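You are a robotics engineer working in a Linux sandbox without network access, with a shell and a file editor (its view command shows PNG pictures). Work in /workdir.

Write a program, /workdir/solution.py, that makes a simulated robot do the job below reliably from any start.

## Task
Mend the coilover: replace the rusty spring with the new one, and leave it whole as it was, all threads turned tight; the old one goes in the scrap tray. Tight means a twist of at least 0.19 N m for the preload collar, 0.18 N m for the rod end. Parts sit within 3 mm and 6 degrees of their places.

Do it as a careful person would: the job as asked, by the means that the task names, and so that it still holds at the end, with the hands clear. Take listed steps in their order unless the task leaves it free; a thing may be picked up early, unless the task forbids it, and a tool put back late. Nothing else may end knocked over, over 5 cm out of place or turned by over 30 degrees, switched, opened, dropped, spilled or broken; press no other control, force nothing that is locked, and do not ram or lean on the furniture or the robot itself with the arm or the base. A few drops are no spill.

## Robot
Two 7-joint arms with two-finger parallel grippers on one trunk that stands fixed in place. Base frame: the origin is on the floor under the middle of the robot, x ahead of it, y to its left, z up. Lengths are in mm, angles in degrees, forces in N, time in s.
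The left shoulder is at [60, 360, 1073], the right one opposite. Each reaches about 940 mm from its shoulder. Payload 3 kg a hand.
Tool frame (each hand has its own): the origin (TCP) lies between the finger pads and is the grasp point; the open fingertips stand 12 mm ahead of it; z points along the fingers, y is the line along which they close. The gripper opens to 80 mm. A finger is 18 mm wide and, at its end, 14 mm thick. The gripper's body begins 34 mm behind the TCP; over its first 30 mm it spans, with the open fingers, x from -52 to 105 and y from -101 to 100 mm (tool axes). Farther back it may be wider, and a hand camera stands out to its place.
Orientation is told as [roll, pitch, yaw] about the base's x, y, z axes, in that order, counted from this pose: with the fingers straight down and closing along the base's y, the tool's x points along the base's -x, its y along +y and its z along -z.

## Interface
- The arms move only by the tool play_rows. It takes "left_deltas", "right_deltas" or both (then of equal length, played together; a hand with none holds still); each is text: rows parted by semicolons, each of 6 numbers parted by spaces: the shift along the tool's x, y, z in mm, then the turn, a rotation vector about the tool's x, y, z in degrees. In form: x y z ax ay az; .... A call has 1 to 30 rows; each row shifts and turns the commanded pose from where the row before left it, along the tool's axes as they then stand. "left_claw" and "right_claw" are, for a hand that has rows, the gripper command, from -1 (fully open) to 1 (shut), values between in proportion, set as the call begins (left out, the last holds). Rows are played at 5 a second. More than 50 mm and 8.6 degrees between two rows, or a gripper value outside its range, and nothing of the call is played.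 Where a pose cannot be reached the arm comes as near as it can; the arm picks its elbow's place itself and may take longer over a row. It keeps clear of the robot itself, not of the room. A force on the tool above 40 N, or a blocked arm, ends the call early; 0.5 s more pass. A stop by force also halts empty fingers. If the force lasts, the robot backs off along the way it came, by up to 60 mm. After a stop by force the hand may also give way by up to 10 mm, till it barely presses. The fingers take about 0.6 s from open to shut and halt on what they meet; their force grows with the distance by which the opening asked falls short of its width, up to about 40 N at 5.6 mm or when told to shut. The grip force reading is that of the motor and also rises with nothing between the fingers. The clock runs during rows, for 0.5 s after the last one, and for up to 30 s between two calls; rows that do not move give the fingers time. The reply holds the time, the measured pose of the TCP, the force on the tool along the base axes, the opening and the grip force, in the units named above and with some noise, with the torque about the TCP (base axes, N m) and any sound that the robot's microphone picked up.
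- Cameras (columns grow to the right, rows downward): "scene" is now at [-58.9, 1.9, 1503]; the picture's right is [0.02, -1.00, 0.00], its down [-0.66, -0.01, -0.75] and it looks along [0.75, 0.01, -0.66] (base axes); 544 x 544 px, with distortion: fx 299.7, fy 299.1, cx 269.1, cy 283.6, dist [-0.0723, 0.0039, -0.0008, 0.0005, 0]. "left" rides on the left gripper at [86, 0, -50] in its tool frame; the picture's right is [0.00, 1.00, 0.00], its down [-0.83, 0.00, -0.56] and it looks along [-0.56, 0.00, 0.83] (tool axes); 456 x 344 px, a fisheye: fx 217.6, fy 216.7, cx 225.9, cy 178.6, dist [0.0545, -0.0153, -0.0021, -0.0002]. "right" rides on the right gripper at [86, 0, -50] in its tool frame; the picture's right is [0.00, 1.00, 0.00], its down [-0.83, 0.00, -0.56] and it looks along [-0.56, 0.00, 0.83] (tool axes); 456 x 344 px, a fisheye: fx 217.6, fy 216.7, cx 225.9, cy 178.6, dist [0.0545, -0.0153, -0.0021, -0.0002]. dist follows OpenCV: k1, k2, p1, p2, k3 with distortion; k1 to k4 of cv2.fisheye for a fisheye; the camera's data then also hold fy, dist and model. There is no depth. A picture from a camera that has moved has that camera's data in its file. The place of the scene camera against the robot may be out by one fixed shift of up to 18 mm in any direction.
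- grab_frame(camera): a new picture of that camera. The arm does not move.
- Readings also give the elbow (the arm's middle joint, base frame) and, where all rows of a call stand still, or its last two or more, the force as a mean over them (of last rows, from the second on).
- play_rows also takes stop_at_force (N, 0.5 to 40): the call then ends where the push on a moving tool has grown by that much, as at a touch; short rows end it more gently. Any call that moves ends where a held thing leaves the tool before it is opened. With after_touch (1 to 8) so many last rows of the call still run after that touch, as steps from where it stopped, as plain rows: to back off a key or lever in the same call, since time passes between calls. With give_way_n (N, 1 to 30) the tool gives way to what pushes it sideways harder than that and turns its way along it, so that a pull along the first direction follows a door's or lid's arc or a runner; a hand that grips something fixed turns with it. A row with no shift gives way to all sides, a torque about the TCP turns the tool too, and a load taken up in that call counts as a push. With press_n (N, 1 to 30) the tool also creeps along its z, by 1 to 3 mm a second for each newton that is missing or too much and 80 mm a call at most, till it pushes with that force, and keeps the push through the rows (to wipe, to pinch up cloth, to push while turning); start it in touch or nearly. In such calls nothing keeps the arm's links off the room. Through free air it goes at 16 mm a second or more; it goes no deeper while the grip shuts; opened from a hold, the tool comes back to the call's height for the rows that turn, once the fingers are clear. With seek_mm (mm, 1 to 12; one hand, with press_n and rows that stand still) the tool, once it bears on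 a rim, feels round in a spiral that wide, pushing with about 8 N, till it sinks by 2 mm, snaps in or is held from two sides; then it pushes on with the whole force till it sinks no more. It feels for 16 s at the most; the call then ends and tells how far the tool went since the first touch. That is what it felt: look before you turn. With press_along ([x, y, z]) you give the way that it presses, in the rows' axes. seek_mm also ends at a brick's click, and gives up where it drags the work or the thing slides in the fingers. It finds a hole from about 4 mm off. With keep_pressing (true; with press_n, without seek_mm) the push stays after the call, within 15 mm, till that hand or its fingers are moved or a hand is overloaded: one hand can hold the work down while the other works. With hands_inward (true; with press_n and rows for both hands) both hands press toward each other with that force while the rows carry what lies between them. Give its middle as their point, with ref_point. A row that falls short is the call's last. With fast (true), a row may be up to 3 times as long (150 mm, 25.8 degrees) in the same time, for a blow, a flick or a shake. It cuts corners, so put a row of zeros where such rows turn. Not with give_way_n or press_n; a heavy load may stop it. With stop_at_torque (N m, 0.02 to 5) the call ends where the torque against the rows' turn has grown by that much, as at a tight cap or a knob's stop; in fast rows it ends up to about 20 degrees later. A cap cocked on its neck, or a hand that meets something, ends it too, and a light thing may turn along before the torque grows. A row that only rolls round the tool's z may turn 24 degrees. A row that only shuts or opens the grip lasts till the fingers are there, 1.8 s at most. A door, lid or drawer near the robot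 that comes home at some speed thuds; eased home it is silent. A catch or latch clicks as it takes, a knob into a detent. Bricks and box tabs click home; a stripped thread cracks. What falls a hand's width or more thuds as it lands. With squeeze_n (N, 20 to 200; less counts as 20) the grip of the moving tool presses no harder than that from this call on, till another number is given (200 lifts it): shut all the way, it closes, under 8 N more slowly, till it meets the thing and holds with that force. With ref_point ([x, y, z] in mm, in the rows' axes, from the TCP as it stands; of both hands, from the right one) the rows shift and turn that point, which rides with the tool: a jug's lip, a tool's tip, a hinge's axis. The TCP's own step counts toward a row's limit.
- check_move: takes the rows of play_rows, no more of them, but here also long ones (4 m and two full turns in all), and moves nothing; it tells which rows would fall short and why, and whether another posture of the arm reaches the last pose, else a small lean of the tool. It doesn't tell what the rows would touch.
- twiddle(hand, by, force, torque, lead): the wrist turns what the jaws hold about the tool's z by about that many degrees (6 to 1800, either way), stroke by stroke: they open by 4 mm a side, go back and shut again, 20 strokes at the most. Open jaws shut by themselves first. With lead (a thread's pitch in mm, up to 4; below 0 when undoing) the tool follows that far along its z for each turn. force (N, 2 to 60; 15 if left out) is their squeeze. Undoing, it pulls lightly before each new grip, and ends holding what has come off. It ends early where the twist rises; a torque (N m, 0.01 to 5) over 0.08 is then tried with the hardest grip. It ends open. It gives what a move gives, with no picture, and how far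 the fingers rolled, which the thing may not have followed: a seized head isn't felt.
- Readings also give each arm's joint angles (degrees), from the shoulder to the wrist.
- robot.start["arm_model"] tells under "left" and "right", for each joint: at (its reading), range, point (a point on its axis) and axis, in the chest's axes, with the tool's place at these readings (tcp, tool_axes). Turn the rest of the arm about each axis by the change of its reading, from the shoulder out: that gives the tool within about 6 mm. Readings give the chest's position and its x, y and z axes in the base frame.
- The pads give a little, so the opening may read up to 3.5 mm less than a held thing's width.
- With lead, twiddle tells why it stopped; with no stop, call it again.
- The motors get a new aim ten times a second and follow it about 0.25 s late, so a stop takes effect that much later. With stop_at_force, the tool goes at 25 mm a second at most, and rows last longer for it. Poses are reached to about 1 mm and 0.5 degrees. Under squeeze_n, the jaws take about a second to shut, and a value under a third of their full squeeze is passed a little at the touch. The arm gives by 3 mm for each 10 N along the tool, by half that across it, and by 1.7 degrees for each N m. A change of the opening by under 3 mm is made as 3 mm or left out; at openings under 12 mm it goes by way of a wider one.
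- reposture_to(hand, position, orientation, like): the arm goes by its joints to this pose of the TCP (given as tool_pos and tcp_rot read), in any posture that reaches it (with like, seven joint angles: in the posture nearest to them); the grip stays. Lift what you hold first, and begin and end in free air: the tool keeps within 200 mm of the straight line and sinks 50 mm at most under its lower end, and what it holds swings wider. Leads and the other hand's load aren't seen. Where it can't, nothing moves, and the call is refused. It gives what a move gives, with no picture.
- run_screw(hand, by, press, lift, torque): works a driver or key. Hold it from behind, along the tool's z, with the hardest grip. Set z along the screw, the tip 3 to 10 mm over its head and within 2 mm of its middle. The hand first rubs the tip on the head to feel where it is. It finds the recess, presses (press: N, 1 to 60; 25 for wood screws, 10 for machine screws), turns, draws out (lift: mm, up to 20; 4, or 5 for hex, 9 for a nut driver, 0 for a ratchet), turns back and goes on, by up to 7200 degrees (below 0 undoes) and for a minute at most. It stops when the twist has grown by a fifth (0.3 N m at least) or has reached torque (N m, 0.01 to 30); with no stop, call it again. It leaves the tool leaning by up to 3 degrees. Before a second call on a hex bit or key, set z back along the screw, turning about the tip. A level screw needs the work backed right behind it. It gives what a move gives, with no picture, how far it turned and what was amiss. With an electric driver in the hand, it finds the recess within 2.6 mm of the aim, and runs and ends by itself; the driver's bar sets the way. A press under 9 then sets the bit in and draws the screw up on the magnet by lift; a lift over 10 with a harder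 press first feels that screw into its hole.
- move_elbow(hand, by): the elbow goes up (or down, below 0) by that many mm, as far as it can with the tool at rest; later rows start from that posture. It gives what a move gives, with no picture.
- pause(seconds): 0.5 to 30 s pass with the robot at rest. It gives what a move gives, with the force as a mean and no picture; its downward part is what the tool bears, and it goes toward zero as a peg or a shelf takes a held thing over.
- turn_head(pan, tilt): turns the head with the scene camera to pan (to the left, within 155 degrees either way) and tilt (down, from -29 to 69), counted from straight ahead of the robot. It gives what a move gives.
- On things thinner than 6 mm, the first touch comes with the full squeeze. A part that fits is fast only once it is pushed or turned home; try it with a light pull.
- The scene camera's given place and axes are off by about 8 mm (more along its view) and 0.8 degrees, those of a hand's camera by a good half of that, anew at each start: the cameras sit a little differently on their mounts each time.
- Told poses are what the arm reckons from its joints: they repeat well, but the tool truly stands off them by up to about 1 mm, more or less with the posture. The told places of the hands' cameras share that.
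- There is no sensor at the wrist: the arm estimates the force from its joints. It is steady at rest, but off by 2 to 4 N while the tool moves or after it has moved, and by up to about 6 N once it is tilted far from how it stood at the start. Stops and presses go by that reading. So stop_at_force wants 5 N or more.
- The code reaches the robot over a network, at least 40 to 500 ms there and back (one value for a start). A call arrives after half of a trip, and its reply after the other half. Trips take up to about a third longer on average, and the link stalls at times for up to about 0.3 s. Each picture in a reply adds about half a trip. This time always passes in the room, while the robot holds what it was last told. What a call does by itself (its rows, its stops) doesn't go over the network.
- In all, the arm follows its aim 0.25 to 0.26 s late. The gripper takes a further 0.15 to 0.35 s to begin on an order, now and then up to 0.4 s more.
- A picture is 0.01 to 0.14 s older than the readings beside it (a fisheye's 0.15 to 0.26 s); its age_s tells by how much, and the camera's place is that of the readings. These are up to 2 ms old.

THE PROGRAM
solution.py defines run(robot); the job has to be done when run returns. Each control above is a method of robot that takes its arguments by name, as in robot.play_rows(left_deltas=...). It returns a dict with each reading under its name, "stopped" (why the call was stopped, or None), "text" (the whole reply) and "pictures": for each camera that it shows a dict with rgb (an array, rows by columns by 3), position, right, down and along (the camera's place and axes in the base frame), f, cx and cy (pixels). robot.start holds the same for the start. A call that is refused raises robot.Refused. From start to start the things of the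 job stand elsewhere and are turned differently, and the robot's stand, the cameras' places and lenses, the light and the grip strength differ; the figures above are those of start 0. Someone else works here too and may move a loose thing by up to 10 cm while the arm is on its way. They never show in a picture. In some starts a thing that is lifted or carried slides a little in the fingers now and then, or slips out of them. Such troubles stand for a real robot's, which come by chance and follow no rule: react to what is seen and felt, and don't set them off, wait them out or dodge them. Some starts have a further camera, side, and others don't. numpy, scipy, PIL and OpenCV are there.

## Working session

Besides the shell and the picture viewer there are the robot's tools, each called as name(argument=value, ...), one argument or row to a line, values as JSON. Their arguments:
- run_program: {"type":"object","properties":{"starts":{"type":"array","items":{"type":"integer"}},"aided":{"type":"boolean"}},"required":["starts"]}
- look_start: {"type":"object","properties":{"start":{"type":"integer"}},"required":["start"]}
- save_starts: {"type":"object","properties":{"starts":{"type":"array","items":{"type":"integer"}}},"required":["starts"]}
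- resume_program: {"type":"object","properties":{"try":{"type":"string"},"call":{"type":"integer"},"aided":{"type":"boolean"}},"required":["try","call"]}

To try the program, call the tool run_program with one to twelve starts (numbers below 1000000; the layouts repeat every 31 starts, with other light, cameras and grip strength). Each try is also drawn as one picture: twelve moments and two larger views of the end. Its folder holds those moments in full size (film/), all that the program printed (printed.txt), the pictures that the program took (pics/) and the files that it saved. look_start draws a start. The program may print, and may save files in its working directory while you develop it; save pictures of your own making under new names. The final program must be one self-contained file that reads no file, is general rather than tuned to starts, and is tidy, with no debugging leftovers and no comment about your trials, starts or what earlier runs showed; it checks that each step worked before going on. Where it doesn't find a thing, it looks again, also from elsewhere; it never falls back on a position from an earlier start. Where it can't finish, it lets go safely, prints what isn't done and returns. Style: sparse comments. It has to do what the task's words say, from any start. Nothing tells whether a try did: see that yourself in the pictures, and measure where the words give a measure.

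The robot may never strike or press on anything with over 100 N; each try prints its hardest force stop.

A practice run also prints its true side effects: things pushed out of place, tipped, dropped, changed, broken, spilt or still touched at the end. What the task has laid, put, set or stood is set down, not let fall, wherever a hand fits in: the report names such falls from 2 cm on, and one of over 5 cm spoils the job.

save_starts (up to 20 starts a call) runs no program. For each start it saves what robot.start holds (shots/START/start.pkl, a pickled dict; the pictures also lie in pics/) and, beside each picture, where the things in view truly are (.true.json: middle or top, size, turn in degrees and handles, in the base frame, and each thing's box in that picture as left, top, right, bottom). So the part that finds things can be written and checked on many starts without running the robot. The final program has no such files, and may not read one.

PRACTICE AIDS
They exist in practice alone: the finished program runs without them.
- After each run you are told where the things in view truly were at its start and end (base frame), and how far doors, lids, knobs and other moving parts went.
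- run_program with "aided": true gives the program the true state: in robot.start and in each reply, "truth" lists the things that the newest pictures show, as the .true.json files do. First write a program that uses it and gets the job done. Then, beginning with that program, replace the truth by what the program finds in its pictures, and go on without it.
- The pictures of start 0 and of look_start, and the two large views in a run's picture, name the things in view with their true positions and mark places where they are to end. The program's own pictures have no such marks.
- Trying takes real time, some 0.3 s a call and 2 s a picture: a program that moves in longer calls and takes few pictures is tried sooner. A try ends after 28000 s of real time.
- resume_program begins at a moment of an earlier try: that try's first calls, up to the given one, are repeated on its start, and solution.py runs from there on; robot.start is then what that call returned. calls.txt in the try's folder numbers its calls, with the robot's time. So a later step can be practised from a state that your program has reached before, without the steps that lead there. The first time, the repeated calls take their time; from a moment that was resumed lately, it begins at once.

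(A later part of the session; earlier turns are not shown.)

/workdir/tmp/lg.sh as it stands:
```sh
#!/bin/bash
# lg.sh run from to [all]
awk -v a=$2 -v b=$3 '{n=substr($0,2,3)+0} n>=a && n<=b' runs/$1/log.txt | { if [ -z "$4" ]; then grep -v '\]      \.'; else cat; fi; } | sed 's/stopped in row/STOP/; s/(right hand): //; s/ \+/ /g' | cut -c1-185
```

```bash
cd /workdir; bash tmp/lg.sh 045_start96 0 200 | grep -v "look \|free_spot" | cut -c1-140 | grep -v "gauge" | head -42; echo; grep -n "lower\|gauge\|has_slid [TF]" runs/043_start95/log.txt | sed -n '15,48p' | sed 's/ \+/ /g' | cut -c5-150; grep "feel_twist\|feel_height" runs/044_start33/log.txt runs/044_start102/log.txt | cut -c1-90
```

```text
[ 2 619] =====STEP <lambda>
[ 8 629] on_axis spring seat q 0.38 [ 807.5 -130.6 928.4] yaw 1 tilt 0 ERR [-0.5 -0.6 2.4] (yaw -145 tilt 180)
[ 11 634] on_axis spring seat q 0.41 [ 807.2 -130.5 928.4] yaw 6 tilt 0 ERR [-0.8 -0.5 2.4] (yaw -145 tilt 180)
[ 11 634] on_axis spring seat q 0.39 [ 806.9 -130.4 926.4] yaw 7 tilt 180 ERR [-1.1 -0.4 0.4] (yaw -145 tilt 180)
[ 13 642] close_on spring seat grasp [0. 4. 1.] lean 90 twist -143
[ 14 642] on_axis spring seat q 0.33 [ 808.2 -131.4 925.7] yaw 8 tilt 180 ERR [ 0.2 -1.4 -0.3] (yaw -145 tilt 180)
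[ 17 647] on_axis spring seat q 0.30 [ 808.9 -131.9 926.7] yaw 1 tilt 180 ERR [ 0.9 -1.9 0.7] (yaw -145 tilt 180)
[ 25 665] has_slid False hold [1.4 0. 4.2] [ 808.3 -131.5 966.4] yaw 60 tilt 0 ERR [ 0.3 -1.5 40.4] (yaw -145 tilt 180)
[ 26 667] lower 13.5
[ 30 675] close_on spring seat grasp [ 0. 0. 24.2] lean 0 twist -45
[ 31 675] on_axis spring seat q 0.29 [ 808.2 -130.5 930.1] yaw 65 tilt 0 ERR [ 0.2 -1.5 -0.9] (yaw -151 tilt 3)
[ 34 681] on_axis spring seat q 0.33 [ 808.5 -130. 930. ] yaw 64 tilt 0 ERR [ 0.5 -1. -1. ] (yaw -151 tilt 3)
[ 42 690] has_slid False hold [ 0. 0. 24.2] [ 808.2 -131.2 966.4] yaw 60 tilt 0 ERR [ 0.2 -0.2 -2.6] (yaw -144 tilt 0)
[ 44 695] lower -1.6
[ 47 698] on_axis spring seat q 0.36 [ 807.8 -130.6 928.3] yaw 60 tilt 0 ERR [-0.2 -0.6 -0.7] (yaw -144 tilt 0)
[ 47 698] =====STEP refit_end
[ 50 703] close_on rod end grasp [ 0. 9.6 29.9] lean 34 twist -49
[ 62 725] has_slid False hold [-21.3 0. 22.6] [ 750.8 -309.9 784.5] yaw -165 tilt 0 ERR [-1.2 5.1 0.5] (yaw 14 tilt 16)
[ 63 729] lower 2.8
[ 64 729] has_slid False hold [-21.3 0. 22.6] [ 750. -309.6 763.1] yaw -165 tilt 0 ERR [-1. 5.4 0.1] (yaw 14 tilt 17)
[ 69 739] close_on rod end grasp [ 0. 0. 31.5] lean 0 twist -32
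[ 70 739] match rod end q 0.12 [ 750.2 -310.4 760.3] yaw -167 tilt 0 ERR [-1.8 10.6 -0.7] (yaw 16 tilt 0)
[ 70 739] on_bench rod end q 0.40 [ 752.1 -321.9 760.3] yaw 17 tilt 0 ERR [ 0.1 -0.9 -0.7] (yaw 16 tilt 0)
[ 74 745] match rod end q 0.40 [ 752.1 -321.8 760.3] yaw -164 tilt 0 ERR [ 0.1 -0.8 -0.7] (yaw 16 tilt 0)
[ 74 745] >>> Held up: the rod end has moved.
[ 78 750] close_on rod end grasp [ 0. 0. 31.5] lean 0 twist -30
[ 79 750] match rod end q 0.33 [ 752.1 -321.4 760.3] yaw -160 tilt 0 ERR [ 0.1 -0.4 -0.7] (yaw 16 tilt 0)
[ 82 755] match rod end q 0.33 [ 752.5 -321.7 760.3] yaw -168 tilt 0 ERR [ 0.5 -0.7 -0.7] (yaw 16 tilt 0)
[ 90 768] has_slid False hold [-0.1 0. 31.1] [ 808.2 -131. 979.2] yaw -179 tilt 0 ERR [ 0.2 -0. -1.8] (yaw 1 tilt 1)
[ 93 772] lower -0.6
[ 94 772] has_slid False hold [-0.1 0. 31.1] [ 807.1 -131.2 966.5] yaw -179 tilt 0 ERR [ 0.1 -0.2 -1.5] (yaw 1 tilt 1)
[100 779] is_caught True
[106 790] feel_height 7.2
[109 793] on_axis rod end q 0.49 [ 807.9 -131.9 967.1] yaw 87 tilt 0 ERR [-0.1 -0.9 0.1] (yaw -95 tilt 0)
[163 886] feel_twist -0.01 yaw -93 h 0.33
[178 904] feel_twist 0.43 yaw -93 h -0.30
[183 914] feel_height -0.2
[183 914] =====STEP check_tray
[186 917] match scrap tray q 0.44 [823. 83.1 757.4] yaw 0 tilt 0 ERR [ 1. -1.9 -2.6] (yaw -90 tilt 0)
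[186 917] match rusty spring q 0.35 [812.1 64.2 794.4] yaw -106 tilt 0 ERR [ 0.1 -0.8 -2.6] (yaw -78 tilt 0)
[186 917] =====STEP clear_hand
[188 920] =====STEP <lambda>

[138 263] has_slid True hold [79.8 -0.8 62.1] [813.1 66.5 817.9] yaw -101 tilt 1 ERR [ 2.1 -0.5 -1.1] (yaw -70 tilt 1)
[141 265] gauge q 0.45 [79.7 -0.9 62.3] turn [-1.8 0.1 -1.3] [812.1 66.1 818.7] yaw -103 tilt 0 ERR [ 2.1 -0.9 -1.3] (yaw -74 tilt 0)
[141 265] has_slid False hold [79.8 -0.8 62.1] [811.9 66.2 818.7] yaw -105 tilt 0 ERR [ 1.9 -0.8 -1.3] (yaw -74 tilt 0)
[145 268] gauge q 0.46 [79.6 -1.3 62. ] turn [-2.5 0.1 -1.8] [817.6 60. 819.6] yaw -102 tilt 0 ERR [ 2.6 -1. -0.4] (yaw -74 tilt 0)
[145 268] has_slid False hold [79.8 -0.8 62.1] [817.7 60.4 819.4] yaw -105 tilt 0 ERR [ 2.7 -0.6 -0.6] (yaw -74 tilt 0)
[146 272] lower 2.6
[147 272] gauge q 0.38 [80. -1.1 62.1] turn [-1.2 0.2 -1. ] [817.8 60.9 796.7] yaw -104 tilt 0 ERR [ 1.8 -1.1 -1.3] (yaw -74 tilt 0)
[147 272] has_slid False hold [79.8 -0.8 62.1] [817.8 61.1 796.8] yaw -105 tilt 0 ERR [ 1.8 -0.9 -1.2] (yaw -74 tilt 0)
[160 292] gauge q 0.44 [53.1 -0.5 76.6] turn [ 0.5 -0.5 0.6] [ 653.9 -166.4 792.9] yaw -70 tilt 0 ERR [ 2.9 -0.4 -1.1] (yaw -59 tilt 0)
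[164 301] gauge q 0.54 [53. -0.1 76.6] turn [-0. -0.3 0.1] [ 808.3 -131.9 1011.3] yaw -75 tilt 0 ERR [ 2.3 -0.9 -0.7] (yaw -65 tilt 0)
[164 301] has_slid False hold [53.1 -0.5 76.6] [ 808.5 -132.2 1011.2] yaw -75 tilt 0 ERR [ 2.5 -1.2 -0.8] (yaw -65 tilt 0)
[166 310] lower 25.6
[167 310] gauge q 0.40 [53.2 -0.4 76.2] turn [-0.5 0.4 -0.4] [ 808.4 -131.6 898.7] yaw -74 tilt 1 ERR [ 2.4 -1.6 -0.3] (yaw -65 tilt 1)
[167 310] has_slid False hold [53.1 -0.5 76.6] [ 808.4 -131.5 898.5] yaw -75 tilt 0 ERR [ 2.4 -1.5 -0.5] (yaw -65 tilt 1)
[169 315] lower 4.9
[170 315] gauge q 0.32 [52.8 -0. 76.6] turn [-1. 0.2 -1. ] [ 809.4 -131.8 878. ] yaw -74 tilt 1 ERR [ 2.4 -0.8 -1. ] (yaw -65 tilt 0)
[170 315] has_slid False hold [53.1 -0.5 76.6] [ 809.1 -132.2 877.8] yaw -75 tilt 0 ERR [ 2.1 -1.2 -1.2] (yaw -65 tilt 0)
[172 319] lower 4.5
[173 319] gauge q 0.31 [53.1 -0.4 76.2] turn [-0.1 0.2 0.3] [ 809.9 -131.7 877.7] yaw -75 tilt 0 ERR [ 1.9 -1.7 -0.3] (yaw -65 tilt 0)
[173 319] has_slid False hold [53.1 -0.5 76.6] [ 809.9 -131.6 877.4] yaw -75 tilt 0 ERR [ 1.9 -1.6 -0.6] (yaw -65 tilt 0)
[175 323] lower 4.5
[176 323] gauge q 0.32 [53.2 -0.3 76.2] turn [-0.7 0.4 -0.5] [ 809.4 -130.4 877.7] yaw -74 tilt 1 ERR [ 2.4 -1.4 -0.3] (yaw -65 tilt 0)
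[176 323] has_slid False hold [53.1 -0.5 76.6] [ 809.3 -130.4 877.4] yaw -75 tilt 0 ERR [ 2.3 -1.4 -0.6] (yaw -65 tilt 0)
[178 327] lower 5.2
[179 327] gauge q 0.32 [52.8 -0.1 76.7] turn [-1.2 -0.1 -1.1] [ 807.4 -131.9 878.2] yaw -74 tilt 1 ERR [ 2.4 -0.9 -0.8] (yaw -65 tilt 1)
[179 327] has_slid False hold [53.1 -0.5 76.6] [ 807.3 -132. 878.1] yaw -75 tilt 0 ERR [ 2.3 -1. -0.9] (yaw -65 tilt 1)
[181 331] lower 5.3
[182 331] gauge q 0.33 [52.4 -0.1 76.9] turn [-0.5 -0.3 -0.1] [ 808.8 -132.9 878.3] yaw -75 tilt 0 ERR [ 2.8 -0.9 -0.7] (yaw -65 tilt 0)
[182 331] has_slid False hold [53.1 -0.5 76.6] [ 808.4 -133.1 878.2] yaw -75 tilt 0 ERR [ 2.4 -1.1 -0.8] (yaw -65 tilt 0)
[184 334] lower 4.6
[185 334] gauge q 0.29 [52.7 -0.3 76.5] turn [-0.4 -0.2 -0.2] [ 811.6 -130.7 877.8] yaw -75 tilt 1 ERR [ 2.6 -0.7 -0.2] (yaw -65 tilt 1)
[185 334] has_slid False hold [53.1 -0.5 76.6] [ 811.5 -130.7 877.5] yaw -75 tilt 0 ERR [ 2.5 -0.7 -0.5] (yaw -65 tilt 1)
[187 340] lower 3.0
[188 340] gauge q 0.30 [52.9 -0.2 76.7] turn [-0.5 -0.1 -0.2] [ 809.8 -129.9 875.9] yaw -75 tilt 0 ERR [ 1.8 -0.9 -1.1] (yaw -65 tilt 0)
runs/044_start33/log.txt:[ 26    44]    feel_height 2.4
runs/044_start33/log.txt:[ 30    56]    feel_height -0.1
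runs/044_start33/log.txt:[248   374]    feel_height 7.1
runs/044_start33/log.txt:[305   462]    feel_twist 0.13 yaw -93 h 0.23
runs/044_start33/log.txt:[320   479]    feel_twist 0.11 yaw 69 h 0.16
runs/044_start33/log.txt:[336   497]    feel_twist 0.51 yaw 69 h -0.46
runs/044_start33/log.txt:[341   505]    feel_height -0.4
runs/044_start102/log.txt:[ 26    49]    feel_height 1.6
runs/044_start102/log.txt:[ 30    63]    feel_height 0.1
runs/044_start102/log.txt:[307   530]    feel_height 7.2
runs/044_start102/log.txt:[364   629]    feel_twist 0.02 yaw -93 h 0.33
runs/044_start102/log.txt:[379   648]    feel_twist 0.43 yaw -93 h -0.30
runs/044_start102/log.txt:[384   659]    feel_height -0.0
```

```bash
cd /workdir && wc -l src/*.py && cat tmp/build.py
```

```text
   93 src/10_geometry.py
   75 src/20_models.py
  239 src/30_vision.py
  135 src/40_arm.py
  109 src/50_bench.py
  410 src/60_job.py
  382 src/70_steps.py
 1443 total
import glob,sys
s=''.join(open(f).read() for f in sorted(glob.glob('/workdir/src/*.py')))
for extra in sys.argv[1:]: s+=open('/workdir/tmp/%s.py'%extra).read()
open('/workdir/solution.py','w').write(s); exec(compile(s,'solution.py','exec'),{}); print(len(s.split('\n')),'lines')
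```

```bash
cd /workdir && cat src/70_steps.py
```

```text
class Mechanic(Handler):
    """The steps of the repair."""

    def __init__(self, robot):
        super().__init__(robot)
        self.views = []

    def stow_left_arm(self):
        here = frame(self.robot.start['left_tool_pos']) @ turn(180 * Y)
        step = apply(inv(here), [480, 380, 1200]) / 10
        self.robot.play_rows(left_deltas=rows_text([[*step, 0, 0, 0]] * 10))

    def find_seat(self, views):
        """The spring seat, told from other gold things by the rusty spring under it."""
        model = MODELS[SEAT]
        layers = [np.dstack([view.colours['gold'] * view.clear, view.clear]) for view in views]
        places = grid(range(500, 980, 8), range(-700, 200, 8), range(820, 1040, 8))
        for T in search(model, [np.eye(4)], places, views, layers):
            T, quality = fit(model, T, views, 4 * np.eye(3))
            below = at(T) - np.outer(range(20, 90, 5), Z)
            if quality > 0.15 and max(sample(view.colours['rust'], view.project(below)).mean() for view in views) > 0.3:
                return T

    def add_view(self, T):
        if self.arm.can([T]):
            self.arm.move(T, gap=80)
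            self.views.append(self.arm.look())

    def recalibrate(self):
        trim = calibrate(self.views)
        if trim is None:
            raise Retry('the pictures have too little in common to calibrate the camera')
        self.arm.trim = trim

    def survey(self):
        self.bench, self.views, seat = None, [], None
        lookouts = (-420, 75, 20), (-250, 10, 0), (-60, -55, 20), (-560, 0, 10), (60, 40, 10), (-300, 10, 30)
        for y, yaw, lean in lookouts:
            self.add_view(hand([640, y, 1120], yaw, lean))
            if len(self.views) >= 3:
                self.recalibrate()
                seat = self.find_seat(self.views)
                if seat is not None:
                    break
        else:
            raise Retry('the coilover is nowhere to be seen')
        wide, ahead = len(self.views), bearing(at(seat) - SHOULDER)
        for yaw, lean in ((0, 30), (160, 0), (80, 0), (-90, 0)):
            self.add_view(within_reach(hand(at(seat) + 95 * Z, ahead + yaw, lean) @ frame(-lean * Z), 3))
        self.recalibrate()
        self.bench = self.lay_out(seat, self.views[wide:])
        error = self.feel_height()
        self.arm.trim[:3] -= error * (inv(self.views[0].told) @ self.views[0].tool)[:3, 2]
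        for view in self.views:
            view.adjust(self.arm.trim)
        level = self.bench.level + error
        self.bench = self.lay_out(raised(self.bench.where[SEAT], error), self.views[wide:])
        self.bench.rig[2, 3] = level
        self.heading = bearing(self.bench.where[END][:, 0])
        self.bench.chart(self.views)
        for name in (NEW, TRAY):
            if not self.recognise(name, self.views[:wide]):
                self.locate(name)

    def lay_out(self, seat, near):
        seat, quality = fit(MODELS[SEAT], seat, near, 3 * np.eye(3), reaches=(12, 4, 3))
        if len(near) < 2 or quality < 0.15:
            raise Retry('the coilover cannot be seen from close by')
        rigs = [raised(seat, -HOME[SEAT]) @ turn(a * Z) for a in range(-90, 90, 15)]
        bench = Bench(best(fit(PLATE, T, self.views, [], [6 * Z], (8, 3)) for T in rigs)[0])
        end, quality = bench.on_axis(END, [bench.home(END)], near)
        if quality < 0.25:
            raise Retry('the rod end cannot be made out')
        bench.where.update({SEAT: seat, END: end, OLD: bench.home(OLD)})
        return bench

    def feel_height(self):
        """Touch the top of the rod end; how far that stands over its home."""
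        place = apply(self.bench.home(END), 2 * MODELS[END].middle)
        top = hand(place + FINGERTIP * Z, bearing(place - SHOULDER))
        self.go(raised(top, 20), 0)
        if self.feel(raised(top, -8)):
            self.lose(END)
            raise Retry('the rod end is not on the rod')
        height = self.arm.pose[2, 3] - top[2, 3]
        self.move(raised(self.arm.pose, 20))
        return height

    def eye_pose(self, height, yaw):
        """The tool pose that grips the rod end when it stands this high over its home."""
        return hand(at(self.bench.home(END)) + (height + FITTING[END][0].pose[2, 3]) * Z, yaw)

    def eye_yaw(self, heading, low):
        """The tool yaw that meets the eye's faces, within half a turn above this twist of the wrist."""
        low += middle_yaw(at(self.bench.rig))
        return low + (heading - low) % 180

    def reach_eye(self, low):
        """Grip the rod end on the rod, noting its height over its home and the tool's yaw."""
        where = self.bench.where
        self.height = self.feel_height()
        where[END][2, 3] = self.bench.home(END)[2, 3] + self.height
        self.yaw = self.eye_yaw(bearing(where[END][:, 0]), low)
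        self.go(self.eye_pose(self.height + 40, self.yaw), 40)
        self.confirm(END)
        self.yaw += wrap(bearing(where[END][:, 0]) - self.yaw, 180)
        self.move(self.eye_pose(self.height + 30, self.yaw))
        if not self.feel(self.eye_pose(self.height, self.yaw)):
            raise Retry('the fingers do not get down to the rod end')
        self.grip_eye()

    def grip_eye(self):
        self.arm.jaws(0)
        if not 9 < self.arm.gap < 13.5:
            raise Retry('the fingers did not close on the faces of the rod end')

    def wind_up(self, way, needed):
        """Take a new grip on the eye unless the wrist can turn this far already; how far it can then turn."""
        room = TWIST - way * (self.yaw - middle_yaw(at(self.bench.rig)))
        if room >= needed:
            return room
        self.move(self.eye_pose(self.height, self.yaw), gap=40)
        self.arm.roll(-180 * way, rise=0)
        self.yaw -= 180 * way
        self.grip_eye()
        return room + 180

    def turn_eye(self, angle, **stops):
        """Screw the gripped rod end, stroke by stroke; whether it went all the way."""
        way, done = np.sign(angle), True
        while done and abs(angle) > 0.5:
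            stroke = way * min(abs(angle), self.wind_up(way, min(abs(angle), 40)))
            done = self.arm.roll(stroke, **stops)
            if not done:
                stroke += wrap(bearing(-self.arm.pose[:, 0]) - self.yaw - stroke)
            self.yaw, self.height, angle = self.yaw + stroke, self.height + stroke / 360 * PITCH, angle - stroke
        return done

    def is_caught(self):
        """Raise the gripped rod end a little; whether the damper, which stands loose, rises with it."""
        arm = self.arm
        before = arm.look()
        arm.play([[0, 0, -3.5, 0, 0, 0]] * 2 + 2 * arm.REST)
        self.check_grip()
        seat = before.clear * before.cover([apply(self.bench.home(SEAT), ring(32, 10))], 8)
        change = abs(arm.look().colours['gold'] - before.colours['gold']) > 0.6
        caught = (seat * change).sum() < 0.03 * (seat * before.colours['gold']).sum()
        if caught:
            arm.play([[0, 0, 3.5, 0, 0, 0]] * 2)
        return caught

    def is_off(self, name):
        self.locate(name)
        return not self.bench.on_damper(self.bench.where[name])

    def remove_end(self):
        if self.is_off(END):
            return
        self.reach_eye(-TWIST)
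        self.turn_eye(max((THREAD - self.height) / PITCH * 360 - 110, 0))
        for _ in range(6):
            self.turn_eye(self.wind_up(1, 130))  # in one stroke, so that the grip never opens on a free part
            if not self.is_caught():
                break
        else:
            raise Retry('the rod end does not come off')
        del self.bench.where[END]
        self.held, self.hold, self.width = END, inv(FITTING[END][0].pose), FITTING[END][0].width
        self.sighting = self.gauge(self.hold, self.arm.look())
        self.lift_off()
        self.set_down(self.parking(END))

    def shake_off(self, is_down, wiggles):
        """Raise the held part a little, and wiggle it for as long as the part below it comes along."""
        start = self.arm.pose
        for wiggle in [[8 * Z]] + wiggles:
            self.move(*[frame(shift) @ start for shift in wiggle], step=6)
            self.move(raised(start, 16), step=6)
            if is_down():
                return
        self.feel(start)
        self.release()
        raise Retry('two parts stay stuck together')

    def spring_is_down(self, before):
        """Whether the top coil, which lay against the held seat in the view before, has left it."""
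        T = before.tool @ self.hold
        coil, seat = (before.cover([apply(T, points)]) for points in (drum(26, -2, 6), MODELS[SEAT].points))
        change = abs(np.log(self.arm.look().smooth.mean(2) / before.smooth.mean(2))) > 0.4
        return np.average(change, weights=before.clear * coil * (1 - seat)) > 0.2

    def remove_seat(self):
        if self.is_off(SEAT):
            return
        goals = self.parking(SEAT)
        self.take(SEAT, goals)
        if self.bench.on_damper(self.part):
            before, across = self.arm.look(), np.outer([1, -1, 1, -1, 0], self.arm.pose[:3, 1])
            self.shake_off(lambda: self.spring_is_down(before), [size * across + 11 * Z for size in (4, 5, 6, 8)])
        self.lift_off()
        self.set_down(goals)

    def guide_is_down(self):
        """Whether the white guide, and not the red collar, shows beneath the raised spring."""
        view = self.arm.look()
        top = view.project(apply(self.bench.home(OLD), [ring(radius, -1.5, 72) for radius in (21, 23, 25)]))
        shown = sample(view.clear * (1 - view.cover([apply(self.part, drum(28.5, -3, 40))])), top)
        white, red = ((shown * sample(view.colours[colour], top)).sum() for colour in ('steel', 'red'))
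        return white > 3 * red + 0.2 * shown.sum()

    def in_tray(self, T):
        return (abs(apply(inv(self.bench.where[TRAY]) @ T, MODELS[OLD].hull))[:, :2] < [60, 85]).all()

    def tray_goals(self):
        tray = self.bench.where[TRAY]
        spots = sorted(apply(tray, grid([-14, 0, 14], [-36, -18, 0, 18, 36], [3])),
                       key=lambda p: norm(p - SHOULDER) + 0.02 * norm(p - at(tray)) ** 2)
        others = cKDTree(self.bench.obstacles(OLD).data[:, :2])
        spot = max(spots, key=lambda p: min(others.query(p[:2])[0], 38))
        return [frame(spot) @ turn(a * Z) for a in AROUND]

    def scrap_spring(self):
        self.locate(TRAY)
        if self.is_off(OLD) and self.in_tray(self.bench.where[OLD]):
            return
        self.take(OLD, self.tray_goals())
        if self.bench.on_damper(self.part):
            sizes = (2, 18), (2.5, 12), (3, 20), (3.5, 8), (4, 16)
            self.shake_off(self.guide_is_down, [ring(radius, level, 4)[[0, 2, 1, 3] * 2] for radius, level in sizes])
        self.lift_off()
        self.carry(self.tray_goals())
        if not self.recognise(TRAY, [self.arm.look()]):
            self.lose(TRAY)
            self.locate(TRAY)
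        self.set_down(self.tray_goals())
        self.confirm(OLD)
        if not self.in_tray(self.bench.where[OLD]):
            raise Retry('the rusty spring is not in the tray')

    def is_home(self, name):
        T = self.bench.where[name]
        ways_up = [T] if name == SEAT else [T, T @ MODELS[name].flip]
        return min(apart(name, T, self.bench.home(name)) for T in ways_up) < 4

    def slide_on(self, name):
        """Fit a part that drops over the damper's rod."""
        bench = self.bench
        self.locate(name)
        if self.is_home(name):
            return
        goals = [bench.home(name) @ turn(a * Z) for a in AROUND]
        self.take(name, goals)
        self.lift_off()
        goal = self.carry(goals)
        by_rim = name == SEAT and self.width > 50
        if by_rim:  # the fingers would meet the spring
            goal = raised(goal, 19)
        if name == NEW and self.lower(goal, -25) < 27:
            self.has_slid()
        for shift in np.r_[[0 * Z], ring(1.5, 0, 4), ring(3, 0, 6, 30)]:
            self.move(frame(shift + (self.part[2, 3] - goal[2, 3] + 1) * Z) @ goal @ inv(self.hold))
            if self.lower(frame(shift) @ goal) < 1.5:
                break
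            if self.has_slid():
                raise Retry(f'the {name} slid in the fingers')
        else:
            raise Retry(f'the {name} does not go down to its place')
        self.release()
        self.confirm(name)
        if (by_rim and not self.bears_out(name)) or not self.is_home(name):
            raise Retry(f'the {name} does not sit in its place')

    def start_end(self):
        """Set the rod end on the rod and turn it until the thread has caught."""
        bench, arm = self.bench, self.arm
        yaw = self.eye_yaw(self.heading + CLAMPING, -30)
        goals = [self.eye_pose(THREAD, yaw) @ inv(g.pose) for g in FITTING[END]]
        self.take(END, goals)
        self.lift_off()
        goal = self.carry(goals)
        if self.slid:
            raise Retry('the rod end slid in the fingers')
        seat, _ = fit(MODELS[SEAT], bench.where[SEAT], [arm.look()], [X, Y])
        for shift in np.r_[[0 * Z] * 2, ring(1.5, 0, 4)] + (at(seat) - at(goal)) * [1, 1, 0]:
            self.move(frame(shift + 6 * Z) @ goal @ inv(self.hold))
            if abs(self.lower(frame(shift) @ goal) - 0.5) < 2.5 and not self.has_slid():
                angle = -min(twist_of(arm.pose) + TWIST, 200)
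                arm.play([[0, 0, 1.5, 0, 0, 0]])
                arm.roll(angle, step=12)
                self.check_grip()
                if self.is_caught():
                    return self.release()
            self.move(raised(arm.pose, 6))
            if self.has_slid() or self.slid:
                break
        raise Retry('the thread of the rod end does not catch')

    def feel_twist(self):
        """Turn the rod end on by 12 degrees; how much more twist that takes than the same turn with open jaws."""
        arm, torques = self.arm, []
        for _ in range(4):
            self.turn_eye(-3)
            torques.append(arm.torque)
        arm.jaws(40)
        arm.roll(12)
        for _ in range(4):
            arm.roll(-3)
            torques.append(-arm.torque)
        return sum(torques) / 4

    def tighten(self):
        """Screw the rod end down by half turns that end facing as it did before, and by less once it begins to bite."""
        self.reach_eye(TWIST - 180)
        angle = (self.height - 0.4) / PITCH * 360
        angle += wrap(self.yaw - angle - self.heading + 2, 180)
        for _ in range(12):
            self.turn_eye(-max(angle - 12, 0), stop_at_torque=0.8)
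            twist = self.feel_twist()
            if twist > TIGHT:
                break
            angle = 18 if twist > 0.12 else 180
            self.grip_eye()
        else:
            raise Retry('the rod end does not get tight')
        self.bench.where[END] = self.bench.home(END) @ turn((self.yaw - bearing(self.bench.rig[:, 0])) * Z)
        self.arm.rise(45)
        if abs(self.feel_height()) > 1:
            raise Retry('the rod end binds before it is down')

    def refit_end(self):
        if self.is_off(END):
            self.start_end()
        self.tighten()

    def check_tray(self):
        """Both the tray and the rusty spring are loose, so see that the one is still in the other."""
        self.locate(TRAY)
        if any(self.travel(T, 80) for T in self.vantages(at(self.bench.where[TRAY]))):
            view = self.arm.look()
            for name in (TRAY, OLD):
                if name in self.bench.where and not self.recognise(name, [view], 0.65):
                    self.lose(name)
        self.scrap_spring()

    def attempt(self, step):
        for again in range(12):
            try:
                if again:
                    self.clear_hand()
                step()
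                return True
            except Exception as trouble:
                print(f'Held up: {trouble}.')
        return False

    def withdraw(self):
        """Let go safely and take the hand out of the way."""
        if not self.attempt(self.clear_hand) and self.held:
            self.arm.move(raised(self.arm.pose, self.bench.level - self.arm.pose[2, 3]), step=4, stop_at_force=6)
            self.release()
        if self.bench:
            self.attempt(lambda: self.travel(hand([560, -300, self.bench.level + 380]), 80))

    def steps(self):
        return [('find the coilover, the new spring and the tray', self.survey),
                ('take off the rod end', self.remove_end),
                ('take off the spring seat', self.remove_seat),
                ('put the rusty spring in the tray', self.scrap_spring),
                ('fit the new spring', lambda: self.slide_on(NEW)),
                ('refit the spring seat', lambda: self.slide_on(SEAT)),
                ('refit and tighten the rod end', self.refit_end),
                ('see that the rusty spring is still in the tray', self.check_tray)]


def run(robot):
    mechanic = Mechanic(robot)
    mechanic.attempt(mechanic.stow_left_arm)
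    steps = mechanic.steps()
    while steps and mechanic.attempt(steps[0][1]):
        steps.pop(0)
    mechanic.withdraw()
    print('Not done: ' + '; '.join(name for name, _ in steps) + '.' if steps else 'The coilover is mended.')
```

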